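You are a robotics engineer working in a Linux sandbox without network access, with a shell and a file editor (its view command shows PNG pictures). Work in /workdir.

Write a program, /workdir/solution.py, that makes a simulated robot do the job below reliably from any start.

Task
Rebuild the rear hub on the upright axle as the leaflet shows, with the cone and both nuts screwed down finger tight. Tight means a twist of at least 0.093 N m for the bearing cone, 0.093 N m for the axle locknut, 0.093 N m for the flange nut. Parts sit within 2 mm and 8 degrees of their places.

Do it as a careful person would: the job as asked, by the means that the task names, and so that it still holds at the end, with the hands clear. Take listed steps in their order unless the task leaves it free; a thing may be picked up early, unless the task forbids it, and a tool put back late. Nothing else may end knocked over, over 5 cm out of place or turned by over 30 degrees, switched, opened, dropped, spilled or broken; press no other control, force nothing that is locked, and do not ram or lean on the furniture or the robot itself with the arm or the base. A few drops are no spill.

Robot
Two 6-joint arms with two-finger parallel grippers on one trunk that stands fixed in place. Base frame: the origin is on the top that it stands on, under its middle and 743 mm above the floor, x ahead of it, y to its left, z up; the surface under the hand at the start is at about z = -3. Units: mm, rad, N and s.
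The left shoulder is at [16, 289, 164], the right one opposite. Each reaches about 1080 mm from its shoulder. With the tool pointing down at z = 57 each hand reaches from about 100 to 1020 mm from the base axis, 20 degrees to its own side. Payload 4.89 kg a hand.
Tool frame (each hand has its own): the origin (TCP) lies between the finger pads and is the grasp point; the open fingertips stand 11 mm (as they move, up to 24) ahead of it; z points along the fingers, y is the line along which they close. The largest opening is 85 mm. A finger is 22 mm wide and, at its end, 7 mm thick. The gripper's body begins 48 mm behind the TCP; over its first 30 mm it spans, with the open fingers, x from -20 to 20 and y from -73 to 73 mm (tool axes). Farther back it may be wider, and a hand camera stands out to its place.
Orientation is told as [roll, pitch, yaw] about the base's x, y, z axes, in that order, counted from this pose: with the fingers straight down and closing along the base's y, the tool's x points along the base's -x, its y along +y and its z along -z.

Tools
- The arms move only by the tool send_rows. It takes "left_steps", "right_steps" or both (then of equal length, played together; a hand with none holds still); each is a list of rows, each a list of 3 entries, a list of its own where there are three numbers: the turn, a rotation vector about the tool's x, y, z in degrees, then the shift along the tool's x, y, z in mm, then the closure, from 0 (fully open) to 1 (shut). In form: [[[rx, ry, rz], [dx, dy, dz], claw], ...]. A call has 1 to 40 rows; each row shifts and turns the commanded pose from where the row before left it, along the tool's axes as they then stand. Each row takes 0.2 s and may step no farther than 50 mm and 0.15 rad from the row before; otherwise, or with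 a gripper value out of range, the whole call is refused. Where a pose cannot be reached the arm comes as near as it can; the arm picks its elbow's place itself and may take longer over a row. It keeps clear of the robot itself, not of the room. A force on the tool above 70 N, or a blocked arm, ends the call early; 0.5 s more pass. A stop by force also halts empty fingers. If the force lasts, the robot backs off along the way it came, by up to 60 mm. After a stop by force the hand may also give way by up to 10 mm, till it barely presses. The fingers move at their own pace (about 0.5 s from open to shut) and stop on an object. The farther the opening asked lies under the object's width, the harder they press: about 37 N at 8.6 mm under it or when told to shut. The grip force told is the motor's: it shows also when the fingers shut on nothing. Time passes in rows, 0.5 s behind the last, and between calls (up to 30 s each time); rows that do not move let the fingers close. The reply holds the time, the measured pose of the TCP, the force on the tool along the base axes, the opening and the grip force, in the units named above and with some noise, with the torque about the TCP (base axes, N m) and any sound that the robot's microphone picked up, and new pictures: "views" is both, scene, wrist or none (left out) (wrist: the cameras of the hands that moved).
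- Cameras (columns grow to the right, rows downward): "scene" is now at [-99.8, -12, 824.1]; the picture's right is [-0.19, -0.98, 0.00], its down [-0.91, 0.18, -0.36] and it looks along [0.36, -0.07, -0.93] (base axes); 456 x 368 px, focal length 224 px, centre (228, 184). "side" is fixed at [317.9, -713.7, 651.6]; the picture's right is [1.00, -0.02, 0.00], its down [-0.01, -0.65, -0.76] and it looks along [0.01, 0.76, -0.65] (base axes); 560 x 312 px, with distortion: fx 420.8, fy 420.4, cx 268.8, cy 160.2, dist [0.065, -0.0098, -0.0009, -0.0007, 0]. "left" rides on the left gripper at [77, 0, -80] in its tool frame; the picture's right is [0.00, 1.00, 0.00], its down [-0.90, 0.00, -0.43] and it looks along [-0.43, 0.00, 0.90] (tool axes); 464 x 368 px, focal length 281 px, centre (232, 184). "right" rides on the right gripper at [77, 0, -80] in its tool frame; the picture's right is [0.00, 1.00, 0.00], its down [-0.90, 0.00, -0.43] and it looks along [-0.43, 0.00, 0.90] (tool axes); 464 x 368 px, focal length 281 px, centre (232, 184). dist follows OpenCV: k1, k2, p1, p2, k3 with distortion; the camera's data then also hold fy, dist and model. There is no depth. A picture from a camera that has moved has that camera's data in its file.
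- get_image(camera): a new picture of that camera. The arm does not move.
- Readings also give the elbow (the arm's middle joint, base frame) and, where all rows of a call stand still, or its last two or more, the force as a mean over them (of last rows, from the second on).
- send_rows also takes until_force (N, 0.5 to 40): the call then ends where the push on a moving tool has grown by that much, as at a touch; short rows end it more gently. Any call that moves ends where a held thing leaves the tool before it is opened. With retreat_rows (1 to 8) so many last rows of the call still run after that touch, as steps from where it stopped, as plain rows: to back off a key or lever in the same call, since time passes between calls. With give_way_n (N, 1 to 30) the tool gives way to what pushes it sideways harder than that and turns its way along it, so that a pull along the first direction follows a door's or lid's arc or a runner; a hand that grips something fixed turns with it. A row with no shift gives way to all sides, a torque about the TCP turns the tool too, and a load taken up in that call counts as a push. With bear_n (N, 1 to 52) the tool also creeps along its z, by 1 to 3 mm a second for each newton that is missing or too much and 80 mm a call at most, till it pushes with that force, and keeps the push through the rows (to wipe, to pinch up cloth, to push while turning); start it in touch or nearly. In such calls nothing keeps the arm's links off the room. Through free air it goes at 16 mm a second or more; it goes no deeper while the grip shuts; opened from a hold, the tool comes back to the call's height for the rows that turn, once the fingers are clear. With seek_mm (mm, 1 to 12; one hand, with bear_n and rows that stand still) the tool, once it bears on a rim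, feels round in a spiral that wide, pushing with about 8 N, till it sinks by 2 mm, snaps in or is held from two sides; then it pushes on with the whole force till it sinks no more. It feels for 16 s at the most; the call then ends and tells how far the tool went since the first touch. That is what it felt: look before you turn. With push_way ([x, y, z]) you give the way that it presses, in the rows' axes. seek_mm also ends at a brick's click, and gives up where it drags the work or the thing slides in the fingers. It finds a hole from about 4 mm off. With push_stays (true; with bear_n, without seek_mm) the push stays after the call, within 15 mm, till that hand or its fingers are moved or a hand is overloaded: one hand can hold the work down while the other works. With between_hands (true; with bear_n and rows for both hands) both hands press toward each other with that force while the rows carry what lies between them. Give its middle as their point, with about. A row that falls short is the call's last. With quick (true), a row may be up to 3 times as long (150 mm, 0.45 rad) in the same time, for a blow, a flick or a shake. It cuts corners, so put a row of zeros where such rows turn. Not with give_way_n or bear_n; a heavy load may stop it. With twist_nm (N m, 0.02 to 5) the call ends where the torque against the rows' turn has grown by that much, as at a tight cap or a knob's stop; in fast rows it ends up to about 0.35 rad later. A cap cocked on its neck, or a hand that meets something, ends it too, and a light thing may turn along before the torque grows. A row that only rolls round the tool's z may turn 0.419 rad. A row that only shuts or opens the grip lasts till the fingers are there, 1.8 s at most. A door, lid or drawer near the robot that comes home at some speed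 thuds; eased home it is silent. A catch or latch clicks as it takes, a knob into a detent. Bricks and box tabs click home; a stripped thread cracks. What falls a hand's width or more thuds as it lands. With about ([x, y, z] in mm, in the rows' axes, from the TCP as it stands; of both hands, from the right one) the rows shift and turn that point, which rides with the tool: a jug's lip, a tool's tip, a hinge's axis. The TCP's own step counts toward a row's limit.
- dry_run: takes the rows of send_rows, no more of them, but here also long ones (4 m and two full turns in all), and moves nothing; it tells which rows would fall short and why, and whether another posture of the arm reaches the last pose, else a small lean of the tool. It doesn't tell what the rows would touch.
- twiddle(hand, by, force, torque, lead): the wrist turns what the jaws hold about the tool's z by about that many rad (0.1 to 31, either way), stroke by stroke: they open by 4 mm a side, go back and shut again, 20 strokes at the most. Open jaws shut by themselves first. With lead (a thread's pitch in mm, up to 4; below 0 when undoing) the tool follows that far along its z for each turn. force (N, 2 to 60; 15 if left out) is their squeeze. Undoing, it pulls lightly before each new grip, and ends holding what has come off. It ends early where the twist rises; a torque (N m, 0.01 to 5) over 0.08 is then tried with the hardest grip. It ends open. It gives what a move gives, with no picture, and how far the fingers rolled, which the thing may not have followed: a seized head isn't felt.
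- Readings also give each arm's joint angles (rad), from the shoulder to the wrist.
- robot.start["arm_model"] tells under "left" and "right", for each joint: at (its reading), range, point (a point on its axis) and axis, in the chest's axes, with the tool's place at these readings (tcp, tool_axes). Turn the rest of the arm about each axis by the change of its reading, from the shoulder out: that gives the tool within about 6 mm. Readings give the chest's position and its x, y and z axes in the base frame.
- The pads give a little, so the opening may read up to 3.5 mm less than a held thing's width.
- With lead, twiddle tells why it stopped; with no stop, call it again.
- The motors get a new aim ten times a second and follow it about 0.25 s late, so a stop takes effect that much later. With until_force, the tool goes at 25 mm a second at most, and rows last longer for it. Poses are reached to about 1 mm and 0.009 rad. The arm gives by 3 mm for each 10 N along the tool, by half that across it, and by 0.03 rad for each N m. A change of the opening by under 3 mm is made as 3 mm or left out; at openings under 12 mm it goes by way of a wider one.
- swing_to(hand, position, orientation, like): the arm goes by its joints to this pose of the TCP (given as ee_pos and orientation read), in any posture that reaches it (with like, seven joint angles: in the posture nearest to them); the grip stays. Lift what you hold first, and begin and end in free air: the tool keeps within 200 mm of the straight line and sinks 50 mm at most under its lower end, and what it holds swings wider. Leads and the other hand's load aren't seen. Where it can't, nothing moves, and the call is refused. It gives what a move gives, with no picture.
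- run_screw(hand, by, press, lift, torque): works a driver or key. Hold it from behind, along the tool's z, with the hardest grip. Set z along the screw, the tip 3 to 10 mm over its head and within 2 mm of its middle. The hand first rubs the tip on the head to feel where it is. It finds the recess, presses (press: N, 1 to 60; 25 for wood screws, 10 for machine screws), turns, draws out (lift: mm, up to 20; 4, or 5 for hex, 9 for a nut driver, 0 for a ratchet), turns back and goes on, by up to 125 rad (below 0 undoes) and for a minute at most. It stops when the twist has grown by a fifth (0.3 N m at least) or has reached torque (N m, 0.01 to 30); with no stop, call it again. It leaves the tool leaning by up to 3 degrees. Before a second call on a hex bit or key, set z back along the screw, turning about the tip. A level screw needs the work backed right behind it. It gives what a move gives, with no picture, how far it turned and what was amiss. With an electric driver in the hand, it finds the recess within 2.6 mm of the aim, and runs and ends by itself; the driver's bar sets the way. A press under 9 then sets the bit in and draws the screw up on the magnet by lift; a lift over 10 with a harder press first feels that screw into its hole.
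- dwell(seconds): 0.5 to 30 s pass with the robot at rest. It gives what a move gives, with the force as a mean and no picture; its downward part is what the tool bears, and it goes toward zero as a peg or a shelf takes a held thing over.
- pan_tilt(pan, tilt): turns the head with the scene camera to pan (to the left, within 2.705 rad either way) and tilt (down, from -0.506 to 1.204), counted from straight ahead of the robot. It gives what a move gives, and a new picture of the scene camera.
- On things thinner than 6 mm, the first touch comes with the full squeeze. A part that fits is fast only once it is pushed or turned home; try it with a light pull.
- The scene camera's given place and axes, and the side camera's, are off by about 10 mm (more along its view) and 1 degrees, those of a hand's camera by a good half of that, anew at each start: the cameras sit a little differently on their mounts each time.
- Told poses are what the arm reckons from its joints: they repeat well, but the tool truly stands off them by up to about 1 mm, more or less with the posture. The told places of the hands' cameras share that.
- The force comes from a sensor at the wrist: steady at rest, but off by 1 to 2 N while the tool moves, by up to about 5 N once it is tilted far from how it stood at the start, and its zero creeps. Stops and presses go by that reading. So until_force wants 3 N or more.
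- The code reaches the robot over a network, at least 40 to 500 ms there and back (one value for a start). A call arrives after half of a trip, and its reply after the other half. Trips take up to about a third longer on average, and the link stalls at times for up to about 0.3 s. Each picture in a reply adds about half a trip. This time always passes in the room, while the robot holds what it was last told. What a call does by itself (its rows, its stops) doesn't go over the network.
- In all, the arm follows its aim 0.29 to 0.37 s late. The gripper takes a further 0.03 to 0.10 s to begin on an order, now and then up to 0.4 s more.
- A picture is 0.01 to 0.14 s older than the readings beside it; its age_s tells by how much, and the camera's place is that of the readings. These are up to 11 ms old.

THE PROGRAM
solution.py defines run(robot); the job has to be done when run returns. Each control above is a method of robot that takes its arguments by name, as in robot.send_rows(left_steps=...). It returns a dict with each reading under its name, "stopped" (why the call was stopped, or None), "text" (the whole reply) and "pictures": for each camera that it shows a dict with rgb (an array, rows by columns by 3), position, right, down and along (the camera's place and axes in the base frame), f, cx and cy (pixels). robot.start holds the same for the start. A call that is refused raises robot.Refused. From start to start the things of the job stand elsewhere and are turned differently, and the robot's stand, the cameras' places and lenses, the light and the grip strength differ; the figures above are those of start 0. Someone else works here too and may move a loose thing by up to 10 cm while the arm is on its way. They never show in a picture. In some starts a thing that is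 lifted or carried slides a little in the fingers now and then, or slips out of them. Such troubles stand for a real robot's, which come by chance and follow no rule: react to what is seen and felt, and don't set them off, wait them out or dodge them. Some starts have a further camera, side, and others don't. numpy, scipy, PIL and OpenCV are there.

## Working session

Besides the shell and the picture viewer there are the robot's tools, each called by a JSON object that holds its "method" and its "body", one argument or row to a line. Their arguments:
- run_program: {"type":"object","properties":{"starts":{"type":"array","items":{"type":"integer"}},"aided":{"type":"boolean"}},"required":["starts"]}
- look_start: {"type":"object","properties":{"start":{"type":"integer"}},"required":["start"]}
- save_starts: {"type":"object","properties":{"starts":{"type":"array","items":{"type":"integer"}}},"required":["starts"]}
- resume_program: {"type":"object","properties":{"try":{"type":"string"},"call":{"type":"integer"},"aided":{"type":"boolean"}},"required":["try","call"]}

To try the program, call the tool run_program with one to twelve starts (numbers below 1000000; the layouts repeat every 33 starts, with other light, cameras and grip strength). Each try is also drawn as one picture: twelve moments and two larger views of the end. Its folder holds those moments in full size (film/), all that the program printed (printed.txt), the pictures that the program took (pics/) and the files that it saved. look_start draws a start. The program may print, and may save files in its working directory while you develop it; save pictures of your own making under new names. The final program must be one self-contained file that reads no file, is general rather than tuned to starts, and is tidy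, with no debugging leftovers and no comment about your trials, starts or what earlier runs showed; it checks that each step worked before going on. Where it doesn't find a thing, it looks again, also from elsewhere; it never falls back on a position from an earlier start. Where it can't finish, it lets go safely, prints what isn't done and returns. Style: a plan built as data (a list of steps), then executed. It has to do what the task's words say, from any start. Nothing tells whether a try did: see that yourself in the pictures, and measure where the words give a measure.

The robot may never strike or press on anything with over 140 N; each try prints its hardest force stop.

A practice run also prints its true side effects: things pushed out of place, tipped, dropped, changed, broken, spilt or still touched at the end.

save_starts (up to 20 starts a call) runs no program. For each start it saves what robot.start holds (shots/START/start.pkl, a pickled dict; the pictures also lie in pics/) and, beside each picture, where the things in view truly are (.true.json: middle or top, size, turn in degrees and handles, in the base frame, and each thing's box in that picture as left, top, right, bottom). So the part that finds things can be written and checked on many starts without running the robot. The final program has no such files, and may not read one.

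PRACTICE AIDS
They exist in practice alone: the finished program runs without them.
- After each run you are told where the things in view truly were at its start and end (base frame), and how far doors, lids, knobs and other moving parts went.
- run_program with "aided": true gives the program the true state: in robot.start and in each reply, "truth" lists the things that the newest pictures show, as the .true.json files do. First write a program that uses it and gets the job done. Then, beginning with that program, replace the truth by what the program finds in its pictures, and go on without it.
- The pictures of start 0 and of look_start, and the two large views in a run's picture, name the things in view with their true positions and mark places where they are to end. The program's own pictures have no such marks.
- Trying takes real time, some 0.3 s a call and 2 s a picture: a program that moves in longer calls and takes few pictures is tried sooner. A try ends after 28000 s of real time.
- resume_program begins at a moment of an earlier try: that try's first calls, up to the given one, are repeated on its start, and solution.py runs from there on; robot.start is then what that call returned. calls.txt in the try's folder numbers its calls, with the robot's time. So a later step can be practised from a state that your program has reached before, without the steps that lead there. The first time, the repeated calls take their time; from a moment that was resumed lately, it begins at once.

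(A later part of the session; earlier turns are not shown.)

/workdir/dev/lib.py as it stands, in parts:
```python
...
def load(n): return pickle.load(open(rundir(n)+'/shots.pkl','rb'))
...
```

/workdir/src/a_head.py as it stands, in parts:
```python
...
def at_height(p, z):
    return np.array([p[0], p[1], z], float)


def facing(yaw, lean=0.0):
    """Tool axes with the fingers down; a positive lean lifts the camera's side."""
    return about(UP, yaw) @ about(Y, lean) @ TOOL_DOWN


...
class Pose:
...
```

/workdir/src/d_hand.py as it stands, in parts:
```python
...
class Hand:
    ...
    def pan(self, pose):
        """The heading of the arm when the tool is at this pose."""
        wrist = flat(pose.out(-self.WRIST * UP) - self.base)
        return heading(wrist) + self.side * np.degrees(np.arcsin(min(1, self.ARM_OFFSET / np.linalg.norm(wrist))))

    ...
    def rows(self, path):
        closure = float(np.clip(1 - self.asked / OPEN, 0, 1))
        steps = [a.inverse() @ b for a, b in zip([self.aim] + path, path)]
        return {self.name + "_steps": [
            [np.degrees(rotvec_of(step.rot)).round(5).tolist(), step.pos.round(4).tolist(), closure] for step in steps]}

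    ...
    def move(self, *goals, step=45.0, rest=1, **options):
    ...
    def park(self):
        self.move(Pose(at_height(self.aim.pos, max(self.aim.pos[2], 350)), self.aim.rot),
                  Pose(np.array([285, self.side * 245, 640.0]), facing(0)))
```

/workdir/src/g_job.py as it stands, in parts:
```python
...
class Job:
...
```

```bash
cd /workdir && cat src/d_hand.py src/e_plan.py src/f_bench.py
```

```text
# ---------------------------------------------------------------- hands


SHORT = "fell short"


class Trouble(Exception):
    """A step did not go as it should."""


class Hand:
    WRIST, WRIST_LINKS, ARM_OFFSET = 242.0, (100.0, 127.0), 134.0

    def __init__(self, robot, name):
        self.robot, self.name = robot, name
        self.base = np.add(robot.start["chest position"], robot.start["arm_model"][name]["point"][0])
        self.side = np.sign(self.base[1])
        self.mount = np.zeros(6)
        self.tip = None  # the axle's tip as this hand has measured it
        self.read(robot.start)
        self.aim, self.asked = self.pose, min(self.opening, OPEN)

    def read(self, reply):
        def told(key):
            return np.array(reply[f"{self.name}_{key}"], float)

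        self.reply = reply
        self.pose = Pose(told("ee_pos"), Rotation.from_euler("xyz", told("orientation")).as_matrix() @ TOOL_DOWN)
        self.force, self.torque = told("wrist_force"), told("wrist_torque")
        self.opening, self.squeeze = float(told("opening")), float(told("finger_force"))
        return reply

    def pan(self, pose):
        """The heading of the arm when the tool is at this pose."""
        wrist = flat(pose.out(-self.WRIST * UP) - self.base)
        return heading(wrist) + self.side * np.degrees(np.arcsin(min(1, self.ARM_OFFSET / np.linalg.norm(wrist))))

    def yaw(self, pose):
        """The tool's yaw, counted the way round that the wrist can turn."""
        return self.pan(pose) + wrap(heading(pose.rot[:, 1]) - 90 - self.pan(pose))

    def fingers(self, pose, opening):
        return pose.out([(x, side * (opening / 2 + y), finger_length(opening) - z) for x in (-11, 0, 11)
                         for side in (1, -1) for y, z in ((0, 0), (7.5, 0), (0, 18), (17, 18))])

    def bulk(self, pose, opening):
        """Middles and radii of balls that fill the gripper, its camera, the wrist and the forearm's end."""
        gripper = np.array([(0, side * y, z, 20) for side in (1, -1) for y, z in (
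            (opening / 2 + 12, finger_length(opening) - 55), (50, -65))]
            + [(82, 0, -90, 28), (-42, 0, -92, 12)] + [(0, 0, -z, 42) for z in (110, 150, 195, self.WRIST)])
        across = about(UP, self.pan(pose)) @ Y
        joint = pose.out(-self.WRIST * UP) - self.WRIST_LINKS[0] * unit(np.cross(pose.axis, across))
        end = joint + self.side * self.WRIST_LINKS[1] * across
        arm = [joint, (joint + end) / 2, end, end + 70 * unit(flat(self.base - end)) + 25 * UP]
        return np.vstack([pose.out(gripper[:, :3]), arm]), np.r_[gripper[:, 3], np.full(len(arm), 46)]

    def rows(self, path):
        closure = float(np.clip(1 - self.asked / OPEN, 0, 1))
        steps = [a.inverse() @ b for a, b in zip([self.aim] + path, path)]
        return {self.name + "_steps": [
            [np.degrees(rotvec_of(step.rot)).round(5).tolist(), step.pos.round(4).tolist(), closure] for step in steps]}

    def follow(self, path, rest=0, **options):
        """Runs through the poses of `path`; returns why the call was stopped, or None."""
        path = list(path) + [path[-1] if path else self.aim] * rest
        for first in range(0, len(path), 40):
            part = path[first:first + 40]
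            stopped = self.read(self.robot.send_rows(**self.rows(part), **options))["stopped"]
            self.aim, lag = part[-1], part[-1].inverse() @ self.pose
            if stopped or np.linalg.norm(lag.pos) > 6 or np.linalg.norm(rotvec_of(lag.rot)) > 0.04:
                self.aim = self.pose
                return stopped or SHORT
        return None

    def path(self, goals, step=45.0):
        """Straight lines from goal to goal, each of which starts and ends gently."""
        path = []
        for start, goal in zip([self.aim, *goals], goals):
            shift, yaw = goal.pos - start.pos, self.yaw(goal) - self.yaw(start)
            lean = rotvec_of(about(UP, -yaw) @ goal.rot @ start.rot.T)
            swing = np.linalg.norm(lean + np.radians(yaw) * UP)
            count = int(np.ceil(np.pi / 2 * max(np.linalg.norm(shift) / step, swing / 0.145, 0.1)))
            path += [Pose(start.pos + s * shift, about(UP, s * yaw) @ turn(s * lean) @ start.rot)
                     for s in (1 - np.cos(np.pi * np.arange(1, count + 1) / count)) / 2]
        return path

    def reaches(self, *goals):
        path = self.path(goals)
        sparse = path[::-(len(path) // 20 + 1)][::-1]
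        return "fall short" not in self.robot.dry_run(**self.rows(sparse))["text"]

    def move(self, *goals, step=45.0, rest=1, **options):
        stopped = self.follow(self.path(goals, step), rest, **options)
        if stopped == SHORT and goals:
            stopped = self.follow(self.path(goals[-1:], step / 3), rest, **options) if np.linalg.norm(self.pose.pos - goals[-1].pos) < 25 else stopped
        if stopped:
            raise Trouble(f"the {self.name} hand did not get to its place: {stopped}")
        if goals:
            # In free air the reading tells where the commanded pose really lies.
            off = self.aim.inverse() @ self.pose
            self.aim = self.aim @ Pose(off.pos / 2, turn(rotvec_of(off.rot) / 2))

    def feel(self, shift, force=4.0, step=2.0):
        """Moves in a straight line until something is touched; tells whether it was."""
        count = max(1, int(np.ceil(np.linalg.norm(shift) / step)))
        return self.follow([self.aim.shifted(shift * i / count) for i in range(1, count + 1)], until_force=force)

    def jaws(self, opening):
        self.asked = opening
        self.follow([], rest=2)

    def look(self, *goals, **options):
        self.move(*goals, rest=2, views="wrist", **options)
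        return View(self.reply["pictures"][self.name], self.pose.pos, self.opening, self.mount)

    def park(self):
        self.move(Pose(at_height(self.aim.pos, max(self.aim.pos[2], 350)), self.aim.rot),
                  Pose(np.array([285, self.side * 245, 640.0]), facing(0)))


# ---------------------------------------------------------------- the plan


@dataclass(frozen=True, eq=False)
class Step:
    """One part of the leaflet: where it is kept, how it is held and where it ends."""

    name: str
    shape: Solid
    board: str
    home: tuple  # its place on that board
    seat: float  # the height of its foot over the table once it is on the axle
    width: float  # where the fingers take it
    tips: float  # the height of the fingertips over its foot
    lean: float = 0.0  # a leaning hand passes beside the axle, down to a low seat
    gap: float = 2.0  # how far over its seat the fingers may have to let go
    press: float = 6.0
    threaded: bool = False
    one_way: bool = False


PLAN = [
    Step("lower dust seal", SHAPES["seal"], "left", (-50, -68, 8), 42, 29, -5, lean=-36, press=20),
    Step("lower ball cage", SHAPES["cage"], "left", (-50, -2, 8), 51.5, 25.5, -3.5, lean=-36, gap=3),
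    Step("hub shell", SHAPES["shell"], "left", (45, 60, 0), 47.5, 18.4, 71, lean=-30, press=25, one_way=True),
    Step("wide shim", SHAPES["shim"], "left", (-50, 70, 8), 117.5, 37, -5, lean=-30, gap=7.5),
    Step("freehub body", SHAPES["freehub"], "left", (45, -40, 0), 119.5, 35, 18, one_way=True),
    Step("upper ball cage", SHAPES["cage"], "right", (60, 68, 8), 146, 25.5, 0.5, gap=8),
    Step("bearing cone", SHAPES["cone"], "right", (60, 0, 8), 148.5, 17, 9, threaded=True, one_way=True),
    Step("upper dust seal", SHAPES["seal"], "right", (60, -68, 8), 155.5, 29, 0.5, press=20),
    Step("axle spacer", SHAPES["spacer"], "right", (0, 68, 8), 169, 15, 1),
    Step("first thin washer", SHAPES["washer"], "right", (0, 0, 8), 177, 17, -1.5, gap=3),
    Step("second thin washer", SHAPES["washer"], "right", (0, -68, 8), 179, 17, -1.5, gap=3),
    Step("axle locknut", SHAPES["locknut"], "right", (-60, 68, 8), 181, 17, 1.2, threaded=True),
    Step("serrated washer", SHAPES["serrated"], "right", (-60, 0, 8), 187, 23, -1.5),
    Step("flange nut", SHAPES["flange"], "right", (-60, -68, 8), 189, 15, 3.7, threaded=True, one_way=True),
]


# ---------------------------------------------------------------- the bench


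def from_column(beside, above):
    """The distance from a thing that stands on the table, given how far a point is beside and above it."""
    return np.hypot(np.maximum(beside, 0), np.maximum(above, 0)) + np.minimum(np.maximum(beside, above), 0)


class Bench:
    """What is known of where things stand."""

    def __init__(self):
        self.table, self.plate, self.leaflet = -5.0, None, None
        self.boards, self.places, self.fitted = {}, {}, {}

    def slabs(self):
        return [(BOARD, pose) for pose in self.boards.values()] + [(PLATE, self.plate)]

    def posts(self, but):
        """Top and radius of everything that counts as an upright cylinder."""
        yield at_height(self.plate.pos, self.table + AXLE_HEIGHT), 5
        yield at_height(self.plate.pos, self.table + 34), 30
        yield 800 * UP, 45
        for step, pose in {**self.places, **self.fitted}.items():
            if step is not but:
                half, radius, tilt = step.shape.height / 2, step.shape.radius, np.radians(pose.tilt)
                rise = half * abs(np.cos(tilt)) + radius * np.sin(tilt)
                yield pose.out(step.shape.centre) + rise * UP, np.hypot(radius, half * np.sin(tilt))

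    def room(self, points, but=None):
        """How far each point is from the nearest obstacle."""
        gaps = [points[:, 2] - self.table]
        gaps += [from_column(np.linalg.norm(flat(points - top), axis=1) - radius, points[:, 2] - top[2])
                 for top, radius in self.posts(but)]
        for slab, pose in self.slabs():
            local = pose.into(points)
            gaps.append(from_column((np.abs(local[:, :2]) - slab.half).max(1), local[:, 2]))
        (x, y, z), (depth, half, height) = self.leaflet.into(points).T, LEAFLET
        gaps.append(np.max([(z * depth - x * height) / np.hypot(depth, height), np.abs(y) - half, z - height], 0))
        return np.min(gaps, 0)
```

```bash
cd /workdir && cat src/g_job.py src/y_log.py; cat dev/build.sh dev/cp.sh dev/l.sh dev/sub.py dev/lib.py
```

```text
# ---------------------------------------------------------------- the job


class Job:
    def __init__(self, robot):
        self.robot, self.bench = robot, Bench()
        self.hands = {name: Hand(robot, name) for name in ("left", "right")}
        self.hand = None

    # ------------------------------------------------------------ getting about

    def use(self, hand):
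        """Makes this the working hand and puts the other one out of its way."""
        if hand is not self.hand:
            for other in self.hands.values():
                if other is not hand:
                    other.park()
            self.hand = hand
        if hand.tip is None:
            self.survey()

    def route(self, goal, below=25.0):
        """Up, across and down to `goal`, with a load that reaches `below` the TCP."""
        start = self.hand.aim
        if np.linalg.norm(flat(goal.pos - start.pos)) < 2 and np.allclose(goal.rot, start.rot, atol=0.03):
            return [goal]
        if np.linalg.norm(goal.pos - start.pos) < 80 and self.hand.squeeze < 3:
            path = self.hand.path([goal])
            if all(self.crowding(pose, OPEN, None) < 1 for pose in path[:len(path) // 2]) and all(self.crowding(pose, self.hand.asked, None) < 1 for pose in path):
                return [goal]
        near_leaflet = max(self.bench.leaflet.into(pose.pos)[0] for pose in (start, goal)) > 0
        level = self.bench.table + (LEAFLET[2] if near_leaflet else AXLE_HEIGHT) + below + 15
        return [Pose(at_height(pose.pos, max(pose.pos[2], level)), pose.rot) for pose in (start, goal)] + [goal]

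    def crowding(self, pose, opening, but):
        """How much the hand lacks of ample room at this pose; infinite if it would touch something."""
        hand = self.hand
        if abs(hand.yaw(pose) - hand.pan(pose)) > 155:
            return np.inf
        middles, radii = hand.bulk(pose, opening)
        fingers, bulk = self.bench.room(hand.fingers(pose, opening), but), self.bench.room(middles, but) - radii
        if np.linalg.norm(flat(pose.pos - self.bench.plate.pos)) < 20:
            fingers[:] = np.inf
        if min(fingers.min(), bulk.min()) < 0:
            return np.inf
        return (np.maximum(1 - fingers / 6, 0) ** 2).sum() + (np.maximum(1 - bulk / 30, 0) ** 2).sum()

    def choose(self, poses, opening, but=None, below=25.0):
        """The roomiest of these poses that the working hand can get to, or None."""
        hand = self.hand
        costs = [self.crowding(pose, opening, but) + abs(hand.yaw(pose)) / 1500
                 + max(0, 380 - np.linalg.norm(flat(pose.out(-hand.WRIST * UP) - hand.base))) / 400 for pose in poses]
        for index in np.argsort(costs):
            if np.isfinite(costs[index]) and hand.reaches(*self.route(poses[index], below)):
                log('chose', hand.yaw(poses[index]), costs[index], min(costs))
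                return poses[index]
        log('none', np.array(costs))
        return None

    # ------------------------------------------------------------ looking

    def survey(self):
        """Calibrates the working hand's camera over its board, then measures the axle."""
        hand, bench = self.hand, self.bench
        hand.mount, hand.asked = np.zeros(6), OPEN
        hand.move(Pose(at_height(hand.aim.pos, max(hand.aim.pos[2], 350)), hand.aim.rot))
        for x, y, z in ((230, 150, 330), (200, 200, 400), (290, 100, 400)):
            views = [hand.look(Pose(np.array([x, hand.side * y, z]), facing(0)))]
            board = find_slab(views[0], BOARD, bench.table, paleness).pose
            if board is None:
                continue
            views += [hand.look(Pose(at_height(board.pos, 240), facing(yaw))) for yaw in (-60, 60, 0)]
            mount, board = calibrate(views, board, 2)
            bench.table = board.pose.pos[2] - BOARD.height
            plate = find_slab(views[0], PLATE, bench.table, blueness).pose
            log('mount', mount, board.pose.pos, board.pose.yaw, board.match)
            if board.match > 0.6 and plate is not None:
                break
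        else:
            raise Trouble(f"the {hand.name} board or the axle stand was not found")
        hand.mount, bench.boards[hand.name] = mount, board.pose
        bench.plate = refine(views, PLATE, plate, [9, 9, 0, 0, 0, 5], reaches=(6, 3, 2, 2)).pose
        bench.leaflet = find_leaflet(views[0], at_height(bench.plate.pos, bench.table)).pose
        for step in PLAN:
            if step.board == hand.name:
                bench.places[step] = board.pose @ Pose(np.array(step.home, float))
        self.measure_axle()

    def measure_axle(self):
        hand = self.hand
        tip = at_height(self.bench.plate.pos, self.bench.table + AXLE_HEIGHT)
        views = [hand.look(Pose(tip + 38 * UP, facing(yaw))) for yaw in (-50, 50, 0)]
        fit = slide(views, AXLE_END, Pose(tip - AXLE_END.height * UP), grid(5, 0.4))
        fit = refine(views, AXLE_END, fit.pose, [2, 2, 2, 0.3, 0.3, 0])
        hand.tip = fit.pose.out(AXLE_END.height * UP)
        log('axle', hand.tip, hand.tip - tip, fit.match, fit.pose.tilt)

    def inspect(self, step, guess):
        """Measures a part from close by."""
        hand, shape = self.hand, step.shape
        hand.asked = OPEN
        over = guess.out(shape.centre) + (shape.height / 2 + 50) * UP
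        first = self.choose([Pose(over, facing(yaw)) for yaw in range(-180, 180, 20)], OPEN + 50)
        if first is None:
            raise Trouble("no view")
        views = [hand.look(*self.route(first @ Pose(-25 * Y))), hand.look(first @ Pose(25 * Y))]
        fit = slide(views, shape, guess, grid(4, 0.5))
        fit = refine(views, shape, fit.pose, [2, 2, 0.5, 0, 0, 0])
        log('part', fit.pose.pos, fit.pose.pos - guess.pos, fit.match)
        return fit

    # ------------------------------------------------------------ handling

    def grips(self, step, pose, spins):
        """Tool poses that hold the part as the step asks."""
        lowest = finger_length(step.width) * UP + ([9, 0, 1.5] if step.lean else 0)
        rots = [pose.rot @ facing(spin, step.lean) for spin in spins]
        return [Pose(pose.out(step.tips * UP) - rot @ lowest, rot) for rot in rots]

    def take(self, step, pose):
        hand = self.hand
        spins = range(30, 390, 60) if step.shape.flats else range(0, 360, 15)
        grip = self.choose(self.grips(step, pose, spins), step.width + 12, step)
        if grip is None:
            raise Trouble("no grip")
        hand.asked = step.width + 12
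        above = grip.shifted((step.shape.height - step.tips + 10) * UP)
        hand.look(*self.route(above))
        hand.feel(grip.pos - above.pos, 6, 4)
        hand.asked = step.width - 8
        view = hand.look()
        held = view.tool.inverse() @ pose
        log('held', held.pos, hand.opening)
        held.pos[1] = 0
        if abs(hand.opening - step.width) > 3:
            raise Trouble("missed")
        hand.move(grip.shifted(15 * UP), step=6)
        return held

    def thread_on(self, step, held):
        hand, bench = self.hand, self.bench
        seat = at_height(hand.tip, hand.tip[2] - AXLE_HEIGHT + step.seat)
        upright = Pose(seat) @ held.inverse()
        turned = [Pose(seat, about(UP, yaw - hand.yaw(upright))) @ held.inverse() for yaw in (range(-180, 180, 15) if step.lean else [0])]
        below = max(np.linalg.norm(held.pos), 25)
        end = self.choose(turned, step.width + 12, step, below) if step.lean else turned[0]
        if end is None:
            raise Trouble("no way to the seat")
        drop = hand.tip[2] - seat[2]
        view = hand.look(*self.route(end.shifted((drop + 20) * UP), below))
        fit = refine([view], step.shape, view.tool @ held, [2, 1, 0, 0, 0, 0], view.tool.rot)
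        log('in hand', view.tool.into(fit.pose.pos) - held.pos, fit.match)
        f = refine([view], AXLE_END, Pose(hand.tip - 60 * UP), [2, 2, 0, 0, 0, 0]); log('axle again', f.pose.pos + 60 * UP - hand.tip, f.match)
        over = end.shifted((drop + 3) * UP)
        for _ in range(4):
            hand.move(over, step=8)
            log('err', hand.pose.out(held.pos) - hand.tip)
            if np.linalg.norm(flat(hand.pose.out(held.pos) - hand.tip)) < 0.45:
                break
        hand.look()
        stopped = hand.feel(-8 * UP, 6, 1)
        log('enter', bool(stopped), hand.pose.out(held.pos) - hand.tip)
        for force in () if step.threaded else (6, step.press, step.press):
            left = hand.pose.out(held.pos)[2] - seat[2]
            if not stopped and left > step.gap + 10:
                stopped = hand.feel(-(left - step.gap - 8) * UP, 6, 4)
                left = hand.pose.out(held.pos)[2] - seat[2]
            if not stopped:
                stopped = hand.feel(-(left + 2 + force * 0.4) * UP, force, 1)
            log('down', bool(stopped), hand.pose.out(held.pos) - seat)
            if hand.pose.out(held.pos)[2] - seat[2] < step.gap + 2:
                break
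            hand.follow([], rest=2, bear_n=8, seek_mm=3, push_way=(-UP @ hand.aim.rot).tolist())
            hand.aim = hand.pose
            log('sought', hand.pose.out(held.pos) - seat)
            stopped = None
        hand.look()

    def release(self, step):
        hand = self.hand
        hand.jaws(step.width + 8)
        hand.asked = step.width + 24
        hand.look()
        hand.look(Pose(at_height(hand.aim.pos, hand.tip[2] + 42), hand.aim.rot))
        self.bench.fitted[step] = Pose(at_height(hand.tip, hand.tip[2] - AXLE_HEIGHT + step.seat))
        del self.bench.places[step]



import pickle
np.set_printoptions(precision=2, suppress=True, linewidth=200)
LOG = []
_look = Hand.look
def _logged_look(self, *goals, **k):
    v = _look(self, *goals, **k)
    LOG.append(dict(hand=self.name, pic=self.reply["pictures"][self.name], p=self.pose.pos, opening=self.opening, mount=self.mount.copy(), truth=self.reply.get("truth"), tag=TAG[0], t=self.reply["clock"]))
    v.index = len(LOG) - 1
    return v
Hand.look = _logged_look
TAG = [""]
OUT = open("log.txt", "w")
def log(*a):
    print(*[round(float(x), 2) if isinstance(x, (float, np.floating)) else x for x in a], file=OUT, flush=True)
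_read = Hand.read
CALLS = [-2]
def _logged_read(self, reply):
    r = _read(self, reply)
    CALLS[0] += 1
    extra = [l for l in reply["text"].split("\n") if not l.startswith(("clock", "left_", "right_", "chest", "head", "left joints", "right joints", "pictures"))]
    log("   #", CALLS[0], self.name[0], reply["clock"], self.pose.pos, "F", self.force, "Tz", self.torque[2], "o", self.opening, self.squeeze, *extra)
    return r
Hand.read = _logged_read
_reaches = Hand.reaches
def _logged_reaches(self, *g):
    r = _reaches(self, *g)
    CALLS[0] += 1
    log("   #", CALLS[0], "dry", r, g[-1].pos, self.yaw(g[-1]))
    return r
Hand.reaches = _logged_reaches
def dump():
    pickle.dump(LOG, open("shots.pkl", "wb"))

def show(job):
    h=job.hand
    for t in h.reply.get('truth',[]):
        if np.linalg.norm(np.array(t['centre'][:2])-h.tip[:2])<30 and abs(t['centre'][2]-h.tip[2]+201-max(s.seat for s in job.bench.fitted))<45 and t['name']!='axle stand': log('   T',t['name'],np.array(t['centre'])-h.tip+201*UP,t['tilt'],t['yaw'],np.array(t['foot_top_z'])-h.tip[2]+201)

def checkpoint(job,name):
    b=job.bench
    d=dict(call=CALLS[0],hand=job.hand.name,hands={n:(h.mount,h.tip,h.asked,h.aim.pos,h.aim.rot) for n,h in job.hands.items()},table=b.table,
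       poses={k:(v.pos,v.rot) for k,v in dict(plate=b.plate,leaflet=b.leaflet,**b.boards).items()},
       places={PLAN.index(s):(v.pos,v.rot) for s,v in b.places.items()},fitted={PLAN.index(s):(v.pos,v.rot) for s,v in b.fitted.items()})
    pickle.dump(d,open(f'cp_{name}.pkl','wb')); log('CHECKPOINT',name,CALLS[0])


def restore(job,blob):
    import base64
    d=pickle.loads(base64.b64decode(blob)); b=job.bench
    CALLS[0]=d['call']; job.hand=job.hands[d['hand']]
    for n,(m,t,a,p,r) in d['hands'].items():
        h=job.hands[n]; h.mount,h.tip,h.asked,h.aim=m,t,a,Pose(p,r)
    b.table=d['table']; P={k:Pose(*v) for k,v in d['poses'].items()}
    b.plate,b.leaflet=P.pop('plate'),P.pop('leaflet'); b.boards=P
    b.places={PLAN[i]:Pose(*v) for i,v in d['places'].items()}; b.fitted={PLAN[i]:Pose(*v) for i,v in d['fitted'].items()}
#!/bin/bash
cd /workdir; cat src/[a-x]_*.py src/y_log.py "$@" > solution.py; python3 -m py_compile solution.py
#!/bin/bash
# cp.sh rundir name : writes dev/blob.py
python3 - "$@" <<'P'
import sys,base64,pickle
b=open(f'/workdir/runs/{sys.argv[1]}/cp_{sys.argv[2]}.pkl','rb').read()
open('/workdir/dev/blob.py','w').write(f'\nBLOB={base64.b64encode(b)!r}\n'); print('call',pickle.loads(b)['call'])
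P
#!/bin/bash
# l.sh run start : condensed log
awk '/^   #/{ if ($0 ~ /heard|short|left the|leaves|slid|twi|roll/) print substr($0,1,420); next} /^CHECKPOINT|^chose|T axle stand/{next} {print substr($0,1,160)}' /workdir/runs/$(printf %03d $1)_start$2*/log.txt
def sub(f,*pairs):
    f='/workdir/'+f
    s=open(f).read()
    for a,b in zip(pairs[::2],pairs[1::2]):
        assert a in s,(f,a)
        s=s.replace(a,b)
    open(f,'w').write(s)
def cut(f,a,b,new):
    f='/workdir/'+f
    s=open(f).read(); i=s.index(a); j=s.index(b,i) if b else len(s)
    open(f,'w').write(s[:i]+new+s[j:])
import glob,pickle,sys,time
from mont import mont
exec(''.join(open(f).read() for f in sorted(glob.glob('/workdir/src/[a-x]_*.py'))))
np.set_printoptions(precision=2,suppress=True,linewidth=200)
def draw(v,items,half=None,k=None,size=300,gamma=0.7,centre=None):
    sh,po=items[0]
    c=v.project(po.out(sh.centre)) if centre is None else v.project(centre)
    if half is None: half=int(np.abs(v.trace(sh,po)[1]-c).max()*1.3+4)
    k=size/(2*half)
    M=np.array([[-k,0,k*c[0]+size/2],[0,-k,k*c[1]+size/2]])
    im=cv2.warpAffine(v.rgb,M,(size,size),flags=cv2.INTER_CUBIC)
    im=(255*(np.clip(im,0,255)/255)**gamma).astype(np.uint8)
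    for (sh,po),col in zip(items,[(0,255,255),(255,0,255),(255,255,0)]*9):
        for p in v.trace(sh,po)[1]@M[:,:2].T+M[:,2]: cv2.circle(im,(int(round(p[0])),int(round(p[1]))),1,col,-1)
    return im
def rundir(n): return glob.glob(f'/workdir/runs/{n:03d}_*')[0]
def load(n): return pickle.load(open(rundir(n)+'/shots.pkl','rb'))
def mk(s,m=None): return View(s['pic'],s['p'],s['opening'],s['mount'] if m is None else m)
def bright(im): return (255*(im/255.)**0.7).astype(np.uint8)

def shots(run,st): return pickle.load(open(f'/workdir/runs/{run:03d}_start{st}/shots.pkl','rb'))
```

```bash
cd /workdir && cat dev/e3.py; echo ------; cat dev/e5.py; echo -----; cat dev/mont.py; cat tab.py; ls shots/0 shots/0/pics; cat shots/0/pics/000_scene.true.json | head -c 3000
```

```text
def run(robot):
  try:
    job=Job(robot); T={t['name']:t for t in robot.start['truth']}
    for i,step in enumerate(PLAN[:7]):
        TAG[0]='survey'
        job.use(job.hands[step.board])
        for s in LOG:
            for t in s['truth']: T[t['name']]=t
        for st in (PLAN[2],PLAN[4],PLAN[6]):
            if st in job.bench.places and st.name in T: job.bench.places[st]=Pose(np.array(T[st.name]['centre'])-st.shape.centre)
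        TAG[0]=step.name; log('=====',step.name); checkpoint(job,i)
        pose=job.inspect(step,job.bench.places[step]).pose
        held=job.take(step,pose)
        job.thread_on(step,held)
        h=job.hand
        if step.threaded:
            checkpoint(job,f'{i}t'); show(job)
            for by in (6,31):
                h.read(robot.twiddle(hand=h.name,by=by,lead=1,torque=0.13)); h.aim=h.pose; h.asked=h.opening
                h.look(); show(job)
            break
        job.release(step); show(job)
  finally: dump()
------

def screw(job,step):
    h=job.hand
    s=h.feel(-UP*max(1,(201-5-step.seat-16)),5,3) or h.feel(-UP*20,5,1); log('bites',h.pose.pos[2]-finger_length(step.width)-step.tips-h.tip[2]+201); h.look(); show(job)
    checkpoint(job,f'{PLAN.index(step)}b')
    for by in (6,31,31):
        h.read(robot_.twiddle(hand=h.name,by=by,lead=1,torque=0.13)); h.aim=h.pose; h.asked=h.opening
        done='stopped' in h.reply['text']
        h.look(); show(job)
        if done: break
def run(robot):
  global robot_; robot_=robot
  try:
    job=Job(robot); restore(job,BLOB); h=job.hand
    for i,step in enumerate(PLAN):
        if i<6: continue
        TAG[0]=step.name; log('=====',step.name)
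        if i>6:
            checkpoint(job,i)
            pose=job.inspect(step,job.bench.places[step]).pose
            held=job.take(step,pose)
            job.thread_on(step,held)
        if step.threaded: screw(job,step)
        job.release(step); show(job)
  finally: dump()
-----
import pickle,sys,numpy as np,cv2
def mont(ims,cols,name,scale=1,rot=False):
    ims=[cv2.resize(np.ascontiguousarray(i[::-1,::-1] if rot else i),None,fx=scale,fy=scale,interpolation=cv2.INTER_CUBIC if scale>1 else cv2.INTER_AREA) for i in ims]
    h=max(i.shape[0] for i in ims);w=max(i.shape[1] for i in ims)
    ims=[np.pad(i if i.ndim==3 else np.dstack([i]*3),((0,h-i.shape[0]),(0,w-i.shape[1]),(0,0))) for i in ims]
    while len(ims)%cols: ims.append(np.zeros_like(ims[0]))
    im=np.vstack([np.hstack(ims[i:i+cols]) for i in range(0,len(ims),cols)])
    cv2.imwrite('/workdir/pics/'+name,np.clip(im,0,255).astype(np.uint8)[...,::-1])
import json,pickle,os
import numpy as np
for s in range(40):
    t=json.load(open(f'shots/{s}/pics/000_scene.true.json'))['things']
    d=pickle.load(open(f'shots/{s}/start.pkl','rb'))
    print(s, list(d['pictures']), d['left_ee_pos'], d['right_ee_pos'], d['chest position'], len(t))
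    for x in t:
        if x['name'] in('hub shell','freehub body','bearing cone','hub leaflet','axle locknut','club jersey') or x.get('tilt',0)!=0:
            print('    ',x['name'],x['centre'],x.get('size'),x.get('yaw'),x.get('tilt'),x.get('foot_top_z'))
shots/0:
pics
start.pkl

shots/0/pics:
000_left.json
000_left.png
000_left.true.json
000_right.json
000_right.png
000_right.true.json
000_scene.json
000_scene.png
000_scene.true.json
000_side.json
000_side.png
000_side.true.json
{"time_s": 0.0, "things": [{"name": "hub shell", "centre": [311.0, 278.0, 46.0], "size": [57.0, 57.0, 80.0], "yaw": -88.0, "tilt": 0, "foot_top_z": [6.0, 86.0], "box": [116, 157, 138, 177]}, {"name": "freehub body", "centre": [160.0, 234.0, 20.0], "size": [36.0, 36.0, 36.0], "yaw": -156.0, "tilt": 17, "foot_top_z": [-4.0, 44.0], "box": [138, 200, 151, 210]}, {"name": "wide shim", "centre": [216.0, 284.0, 15.0], "size": [37.0, 37.0, 2.0], "yaw": -88.0, "tilt": 0, "foot_top_z": [14.0, 16.0], "box": [125, 189, 135, 198]}, {"name": "ball cage", "centre": [219.0, 212.0, 17.0], "size": [26.0, 26.0, 6.0], "yaw": -88.0, "tilt": 0, "foot_top_z": [14.0, 21.0]}, {"name": "dust seal", "centre": [222.0, 146.0, 17.0], "size": [29.0, 29.0, 5.0], "yaw": -88.0, "tilt": 0, "foot_top_z": [14.0, 19.0], "box": [163, 181, 171, 189]}, {"name": "ball cage", "centre": [326.0, -140.0, 17.0], "size": [26.0, 26.0, 6.0], "yaw": -93.0, "tilt": 0, "foot_top_z": [14.0, 21.0]}, {"name": "dust seal", "centre": [319.0, -276.0, 17.0], "size": [29.0, 29.0, 5.0], "yaw": -93.0, "tilt": 0, "foot_top_z": [14.0, 19.0]}, {"name": "axle spacer", "centre": [266.0, -137.0, 18.0], "size": [15.0, 15.0, 8.0], "yaw": -93.0, "tilt": 0, "foot_top_z": [14.0, 22.0]}, {"name": "thin washer", "centre": [263.0, -205.0, 15.0], "size": [17.0, 17.0, 2.0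], "yaw": -93.0, "tilt": 0, "foot_top_z": [14.0, 16.0]}, {"name": "thin washer", "centre": [259.0, -272.0, 15.0], "size": [17.0, 17.0, 2.0], "yaw": -93.0, "tilt": 0, "foot_top_z": [14.0, 16.0]}, {"name": "serrated washer", "centre": [203.0, -201.0, 15.0], "size": [23.0, 23.0, 2.0], "yaw": -93.0, "tilt": 0, "foot_top_z": [14.0, 17.0]}, {"name": "bearing cone", "centre": [153.0, -285.0, 6.0], "size": [19.0, 19.0, 18.0], "yaw": 117.0, "tilt": 0, "foot_top_z": [-3.0, 15.0]}, {"name": "axle locknut", "centre": [206.0, -134.0, 17.0], "size": [20.0, 17.0, 6.0], "yaw": -93.0, "tilt": 0, "foot_top_z": [14.0, 20.0]}, {"name": "flange nut", "centre": [199.0, -269.0, 20.0], "size": [20.0, 20.0, 11.0], "yaw": -93.0, "tilt": 0, "foot_top_z": [14.0, 25.0]}, {"name": "hub leaflet", "centre": [549.0, 45.0, 130.0], "size": [420.0, 193.0, 265.0], "yaw": -94.0, "tilt": 0, "foot_top_z": [-3.0, 263.0], "box": [105, 45, 234, 137]}, {"name": "club jersey", "centre": [408.0, -478.0, 33.0], "corners": [[297.0, -415.0, 1.0], [384.0, -579.0, 3.0], [513.0, -537.0, 4.0], [443.0, -392.0, 7.0]], "top_z": 125.0, "own_corners": [[327.0, -477.0, -1.0], [402.0, -455.0, -1.0], [428.0, -576.0, -2.0], [344.0, -408.0, 0.0]], "lies_open": 0.17, "neck": [502.0, -527.0, -1.0], "box": [286, 92, 332, 146]}]}
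```

View /workdir/start0/pics/000_side.png

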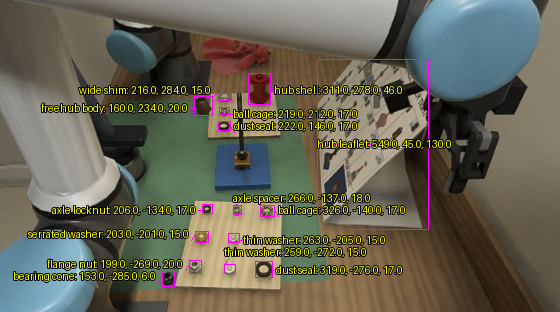

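```bash
cd /workdir && cat > dev/tab2.py <<'E'
import json,pickle,glob
import numpy as np
for s in range(33):
    T={}
    for f in glob.glob(f'shots/{s}/pics/*.true.json'):
        for x in json.load(open(f))['things']: T[x['name']]=x
    d=pickle.load(open(f'shots/{s}/start.pkl','rb'))
    g=lambda n:(f"{[int(v) for v in T[n]['centre']]} t{T[n]['tilt']}" if n in T else '?')
    print(s,'S' if 'side' in d['pictures'] else '-','fh',g('freehub body'),'cone',g('bearing cone'),'flange',g('flange nut'),'shell',g('hub shell'),'leaf',[int(v) for v in T['hub leaflet']['centre'][:2]])
E
python3 dev/tab2.py; grep -n "" runs/015_start5/log.txt | sed -n '1,400p' | grep -v "#" | tail -40 | cut -c1-200
```

```text
0 S fh [160, 234, 20] t17 cone [153, -285, 6] t0 flange [199, -269, 20] t0 shell [311, 278, 46] t0 leaf [549, 45]
1 S fh [123, 60, 9] t0 cone [359, -45, 0] t0 flange [172, -277, 14] t0 shell [335, 246, 40] t0 leaf [527, 7]
2 S fh [132, 104, 17] t0 cone [375, -4, 7] t0 flange [147, -312, 21] t0 shell [342, 228, 48] t0 leaf [525, -71]
3 S fh [149, 105, 14] t0 cone [89, -206, 4] t0 flange [172, -290, 18] t0 shell [377, 215, 45] t0 leaf [515, -101]
4 S fh [207, 163, 10] t0 cone [190, -95, 1] t0 flange [266, -214, 15] t0 shell [350, 349, 41] t0 leaf [570, 73]
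5 S fh [163, 106, 17] t0 cone [160, -133, 8] t0 flange [197, -318, 22] t0 shell [397, 200, 48] t0 leaf [565, -63]
6 S fh [169, 161, 10] t0 cone [175, -213, 1] t0 flange [240, -299, 15] t0 shell [330, 239, 41] t0 leaf [554, -26]
7 S fh [415, 132, 25] t0 cone [224, -167, 27] t0 flange [216, -236, 21] t0 shell [390, 308, 47] t0 leaf [558, -9]
8 S fh [129, 104, 14] t0 cone [298, 90, 14] t0 flange [193, -289, 19] t0 shell [341, 241, 45] t0 leaf [515, -63]
9 S fh [525, 261, 11] t0 cone [214, -118, 2] t0 flange [253, -243, 16] t0 shell [420, 279, 42] t0 leaf [598, -46]
10 S fh [170, 62, 16] t0 cone [192, -271, 7] t0 flange [261, -310, 21] t0 shell [361, 242, 47] t0 leaf [554, -61]
11 S fh [402, 106, 17] t19 cone [176, -313, 2] t0 flange [233, -324, 16] t0 shell [344, 217, 43] t0 leaf [571, -26]
12 S fh [215, 95, 13] t0 cone [241, -188, 4] t0 flange [290, -233, 18] t0 shell [337, 321, 44] t0 leaf [608, 34]
13 S fh [287, 229, 18] t0 cone [99, -33, 0] t0 flange [190, -188, 14] t0 shell [300, 345, 40] t0 leaf [503, 47]
14 S fh [175, 134, 9] t0 cone [448, 132, 0] t0 flange [221, -204, 14] t0 shell [393, 317, 40] t0 leaf [604, 67]
15 S fh [194, 263, 17] t0 cone [224, -169, 17] t0 flange [244, -271, 22] t0 shell [386, 279, 48] t0 leaf [591, 30]
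16 S fh [361, 115, 18] t19 cone [443, -265, 4] t0 flange [248, -270, 18] t0 shell [327, 290, 44] t0 leaf [535, 21]
17 S fh [327, 97, 22] t20 cone [200, -240, 8] t0 flange [250, -287, 21] t0 shell [352, 274, 48] t0 leaf [541, -19]
18 S fh [176, 40, 13] t0 cone [442, -109, 4] t0 flange [236, -164, 18] t0 shell [302, 393, 44] t0 leaf [533, 152]
19 S fh [321, 189, 25] t0 cone [150, -170, 6] t0 flange [224, -209, 20] t0 shell [369, 334, 47] t0 leaf [577, 39]
20 S fh [349, 41, 23] t0 cone [220, -286, 5] t0 flange [268, -354, 19] t0 shell [358, 189, 45] t0 leaf [591, -30]
21 S fh [156, 12, 10] t0 cone [192, -113, 1] t0 flange [201, -337, 15] t0 shell [377, 192, 41] t0 leaf [542, -106]
22 S fh [408, 276, 15] t18 cone [147, -213, 0] t180 flange [188, -274, 14] t0 shell [317, 270, 41] t0 leaf [545, -25]
23 S fh [145, 127, 14] t0 cone [140, -221, 5] t0 flange [173, -299, 19] t0 shell [391, 215, 45] t0 leaf [518, -112]
24 S fh [453, 219, 12] t0 cone [221, -170, 3] t0 flange [297, -297, 17] t0 shell [341, 253, 43] t0 leaf [584, -40]
25 S fh [420, 290, 17] t0 cone [387, 25, 8] t0 flange [209, -311, 22] t0 shell [306, 251, 48] t0 leaf [554, 23]
26 S fh [138, 26, 11] t0 cone [354, -21, 2] t97 flange [196, -372, 16] t0 shell [336, 159, 42] t0 leaf [503, -140]
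27 S fh [116, 88, 10] t0 cone [320, -312, 1] t97 flange [143, -299, 14] t0 shell [383, 208, 41] t0 leaf [483, -63]
28 S fh [138, -82, 16] t0 cone [132, -238, 15] t0 flange [147, -314, 20] t0 shell [365, 212, 47] t0 leaf [486, -50]
29 S fh [164, 69, 11] t0 cone [370, 47, 1] t0 flange [153, -295, 15] t0 shell [350, 236, 42] t0 leaf [541, -52]
30 S fh [101, 225, 13] t0 cone [368, -230, 3] t0 flange [130, -191, 17] t0 shell [323, 331, 44] t0 leaf [489, 40]
31 S fh [148, 70, 14] t0 cone [379, 12, 5] t0 flange [133, -290, 19] t0 shell [368, 214, 45] t0 leaf [537, -111]
32 S fh [194, 153, 13] t0 cone [344, -221, 3] t0 flange [136, -299, 17] t0 shell [385, 211, 44] t0 leaf [534, -78]
36:   T ball cage [ -0.76   1.01 148.75] 0 -112.0 [145.75 151.75]
37:   T bearing cone [ -0.76   1.01 157.75] 0 61.0 [148.75 166.75]
38:===== upper dust seal
39:CHECKPOINT 7 165
41:chose 0.0 0.28 0.28
44:part [ 314.82 -337.62   16.82] [-0.24  0.34  0.75] 0.65
46:chose 5.86 0.28 0.28
50:held [ 0.   -0.06 23.88] 30.0
53:in hand [-0.12 -0.02  0.  ] 0.46
54:axle again [ 1.68 -0.22  0.  ] 0.24
56:err [-0.84  0.31  3.07]
58:err [-0.34 -0.39  3.17]
60:err [-0.34 -0.39  3.17]
62:err [0.52 0.43 3.47]
65:enter False [ 0.42  0.13 -5.03]
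68:down True [0.32 0.48 0.37]
73:   T freehub body [ -0.76   1.01 136.75] 0 65.0 [118.75 154.75]
74:   T wide shim [ -0.76   1.01 117.75] 0 163.0 [116.75 118.75]
75:   T dust seal [  0.24   1.01 157.75] 0 -105.0 [154.75 159.75]
76:   T bearing cone [ -0.76   1.01 157.75] 0 61.0 [148.75 166.75]
77:===== axle spacer
78:CHECKPOINT 8 186
80:chose 20.0 0.19 0.19
83:part [ 277.58 -193.76   16.35] [0.15 0.38 0.28] 0.67
85:chose 5.86 0.17 0.17
89:held [-0.31 -0.3  24.85] 16.0
92:in hand [-0.11  0.04 -0.  ] 0.73
93:axle again [-0.22  0.21  0.  ] 0.41
95:err [-0.18  0.21  3.  ]
98:enter False [-0.23  0.11 -4.7 ]
101:down False [-0.03  0.11 -2.1 ]
106:   T freehub body [ -0.76   1.01 136.75] 0 65.0 [118.75 154.75]
107:   T dust seal [  0.24   1.01 157.75] 0 -105.0 [154.75 159.75]
108:   T axle spacer [ -0.76   1.01 170.75] 0 -105.0 [166.75 174.75]
109:   T bearing cone [ -0.76   1.01 157.75] 0 61.0 [148.75 166.75]
110:===== first thin washer
111:CHECKPOINT 9 204
113:chose 0.0 0.3 0.3
116:part [ 267.08 -260.34   16.32] [0.45 0.94 0.25] 0.58
118:chose 5.86 0.3 0.3
```

```bash
cd /workdir && cat > dev/e7.py <<'E'

def run(robot):
    import re
    job=Job(robot); out=open('reach.txt','w'); seen=set()
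    for name in ('right','left'):
        h=job.hands[name]; o=job.hands['left' if name=='right' else 'right']
        o.park()
        h.move(Pose(at_height(h.aim.pos,max(350,h.aim.pos[2])),h.aim.rot),Pose(np.array([280,-60,300.]),facing(0)))
        for x,y in ((90,-205),(130,-190),(130,-290),(150,-310),(190,-370),(200,-290),(250,-330),(100,-30),(140,-80),(200,-200)):
            line=''
            for yaw in range(-180,180,30):
                g=Pose(np.array([x,y,35.]),facing(yaw))
                if abs(h.yaw(g)-h.pan(g))>160: line+=' x'; continue
                path=h.path([Pose(at_height(g.pos,250),g.rot),g]); sparse=path[::-(len(path)//20+1)][::-1]
                t=robot.dry_run(**h.rows(sparse))['text']
                k=re.sub(r'[-\d.]+','N',t)
                if k not in seen and len(seen)<12: seen.add(k); print(name,x,y,yaw,t,file=out)
                line+=' '+('.' if 'fall short' in t else 'O')
            print(name,x,y,line)
E
dev/build.sh dev/e7.py
```

```text
(no output)
```

{"method": "run_program", "body": {
  "starts": [31]
}}

```text
start 31: the program ran to its end; ended at 35 s after 216 calls; force stops 0; side effects: none; picture: runs/017_start31/film.png
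truly, at the start (base frame, mm): hub shell middle [368.0, 214.0, 45.0], turned -101.0 degrees; freehub body middle [148.0, 70.0, 14.0], turned 78.0 degrees; wide shim middle [277.0, 243.0, 14.0], turned -101.0 degrees; ball cage middle [263.0, 172.0, 16.0], turned -101.0 degrees; dust seal middle [250.0, 107.0, 16.0], turned -101.0 degrees; ball cage middle [292.0, -203.0, 16.0], turned -110.0 degrees; dust seal middle [246.0, -331.0, 16.0], turned -110.0 degrees; axle spacer middle [236.0, -183.0, 17.0], turned -110.0 degrees; thin washer middle [213.0, -247.0, 14.0], turned -110.0 degrees; thin washer middle [190.0, -311.0, 14.0], turned -110.0 degrees; serrated washer middle [156.0, -226.0, 14.0], turned -110.0 degrees; bearing cone middle [379.0, 12.0, 5.0], turned -107.0 degrees; axle locknut middle [179.0, -162.0, 16.0], turned -110.0 degrees; flange nut middle [133.0, -290.0, 19.0], turned -110.0 degrees; hub leaflet middle [537.0, -111.0, 129.0], turned -100.0 degrees; club jersey middle [281.0, -543.0, 32.0], its own corners (two of the hem, then the upper outer ends) [[203.0, -523.0, -2.0], [281.0, -520.0, -2.0], [278.0, -643.0, -3.0], [236.0, -460.0, -1.0]], the middle of its top edge [361.0, -613.0, -2.0], 17% lying open
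truly, at the end (base frame, mm): hub shell middle [368.0, 214.0, 45.0], turned -101.0 degrees; freehub body middle [148.0, 70.0, 14.0], turned 78.0 degrees; wide shim middle [277.0, 243.0, 14.0], turned -101.0 degrees; ball cage middle [263.0, 172.0, 16.0], turned -101.0 degrees; dust seal middle [250.0, 107.0, 16.0], turned -101.0 degrees; ball cage middle [292.0, -203.0, 16.0], turned -110.0 degrees; dust seal middle [246.0, -331.0, 16.0], turned -110.0 degrees; axle spacer middle [236.0, -183.0, 17.0], turned -110.0 degrees; thin washer middle [213.0, -247.0, 14.0], turned -110.0 degrees; thin washer middle [190.0, -311.0, 14.0], turned -110.0 degrees; serrated washer middle [156.0, -226.0, 14.0], turned -110.0 degrees; bearing cone middle [379.0, 12.0, 5.0], turned -107.0 degrees; axle locknut middle [179.0, -162.0, 16.0], turned -110.0 degrees; flange nut middle [133.0, -290.0, 19.0], turned -110.0 degrees; axle stand middle [266.0, -41.0, 97.0], turned -101.0 degrees; hub leaflet middle [537.0, -111.0, 129.0], turned -100.0 degrees
right 90 -205  . x x . . . . . . . . .
right 130 -190  O x O O O . . . O O O O
right 130 -290  x . . . . . . . . . . .
right 150 -310  x . . . . . . . . . . x
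right 190 -370  . . . . . . . . . . x .
right 200 -290  x . . . . . . . . . . .
right 250 -330  x . . . . . . . . . . x
right 100 -30  O O x . O O O O . . O O
right 140 -80  O O x O O O O O O O O O
right 200 -200  O x O O O O O O O O O O
left 90 -205  . . . . . . . . . x x .
left 130 -190  . . . O . . . . . x x .
left 130 -290  . . . . . . . . . x x .
left 150 -310  . . . . . . . . . x x .
left 190 -370  . . . . . . . . . x x .
left 200 -290  O O O O O . . . O O x O
left 250 -330  O O O O O O O O O O x O
left 100 -30  O O . . O O O O . . x O
left 140 -80  O O O O O O O O O O x O
left 200 -200  O O O O O O O O O O x O
```

```bash
cd /workdir && cut -c1-700 runs/017_start31/reach.txt; python3 -c "
import pickle
d=pickle.load(open('shots/31/start.pkl','rb'))
print(d['arm_model']['right']); print(d['right_joint angles'])"
```

```text
right 90 -205 -180 right hand would fall short: row 15 (row 15: the arm would meet the robot's body; short by 25.0 mm and 0.0 rad; no clear posture reaches the last pose from here; it does with the tool turned by [0.192, -0.192, 0.0] rad about the base axes)
right 90 -205 -30 right hand would fall short: row 16, 17 (row 16: the arm would meet the robot's body; short by 16.0 mm and 0.0 rad; no clear posture reaches the last pose from here; it does with the tool turned by [-0.227, 0.122, 0.0] rad about the base axes)
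right 90 -205 30 right hand would fall short: row 14, 15, 16, 17 (row 14: the arm would meet the robot's body; short by 5.0 mm and 0.0 rad; no clear posture reaches the last pose from here; it does with the tool turned by [-0.227, -0.14, 0.0] rad about the base axes)
right 130 -190 -180 every row is in reach
right 130 -290 -120 right hand would fall short: row 12, 13, 14, 15, 16 (row 12: the arm would meet the robot's body; short by 8.0 mm and 0.052 rad; no clear posture reaches the last pose from here; it does with the tool turned by [-0.262, -0.454, 0.0] rad about the base axes)
right 130 -290 -30 right hand would fall short: row 12, 13, 14, 15, 16, 17, 18 (row 12: the arm would meet the robot's body; short by 23.0 mm and 0.0 rad; no clear posture reaches the last pose from here)
right 130 -290 30 right hand would fall short: row 11, 12, 13, 14, 15, 16, 17, 18 (row 11: the arm would meet the robot's body; short by 6.0 mm and 0.0 rad; no clear posture reaches the last pose from here; it does with the tool turned by [-0.506, 0.14, 0.0] rad about the base axes)
right 130 -290 120 right hand would fall short: row 11, 12, 13, 14, 15, 16 (row 11: the arm would meet the robot's body; short by 3.0 mm and 0.017 rad; no clear posture reaches the last pose from here; it does with the tool turned by [-0.506, 0.14, 0.0] rad about the base axes)
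right 130 -290 150 right hand would fall short: row 16, 17, 18, 19 (row 16: the arm would meet the robot's body; short by 25.0 mm and 0.0 rad; no clear posture reaches the last pose from here)
right 150 -310 -60 right hand would fall short: row 6, 7, 8, 9, 10 (row 6: the arm would meet the robot's body; short by 5.0 mm and 0.017 rad; no clear posture reaches the last pose from here)
right 150 -310 30 right hand would fall short: row 10, 11, 12, 13, 14, 15, 16, 17, 18 (row 10: the arm would meet the robot's body; short by 6.0 mm and 0.017 rad; no clear posture reaches the last pose from here)
right 190 -370 -150 right hand would fall short: row 13, 14, 15, 16, 17, 18, 19 (row 13: the arm would meet the robot's body; short by 8.0 mm and 0.052 rad; no clear posture reaches the last pose from here; it does with the tool turned by [-0.262, 0.454, 0.0] rad about the base axes)
{'at': [-0.14102, -0.17209, 0.0, 1.80345, 1.63206, 1.57202, -0.13928], 'range': [[-2.96706, 2.96706], [-1.65806, 1.95477], [0.0, 0.0], [0.03491, 2.86234], [-1.15192, 4.76475], [-2.96706, 2.96706], [-3.05433, 3.05433]], 'point': [[60.0, -420.0, 0.0], [79.4, -283.4, 0.0], [79.4, -283.4, 0.0], [-11.1, -402.8, 418.8], [376.3, -457.9, 395.0], [394.2, -332.1, 395.0], [493.2, -346.3, 295.1]], 'axis': [[0.0, 0.0, 1.0], [0.1406, 0.9901, 0.0], [0.0, 0.0, 0.0], [0.1406, 0.9901, 0.0], [-0.1406, -0.9901, 0.0], [-0.9901, 0.1406, -0.0007], [0.0005, -0.0013, -1.0]], 'slides': [False, False, False, False, False, False, False], 'tcp': [493.3, -346.5, 153.1], 'tool_axes': [[-1.0, 0.0018, -0.0005], [0.0018, 1.0, -0.0013], [0.0005, -0.0013, -1.0]]}
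[-0.141, -0.173, 0.0, 1.803, 1.632, 1.573, -0.14]
```

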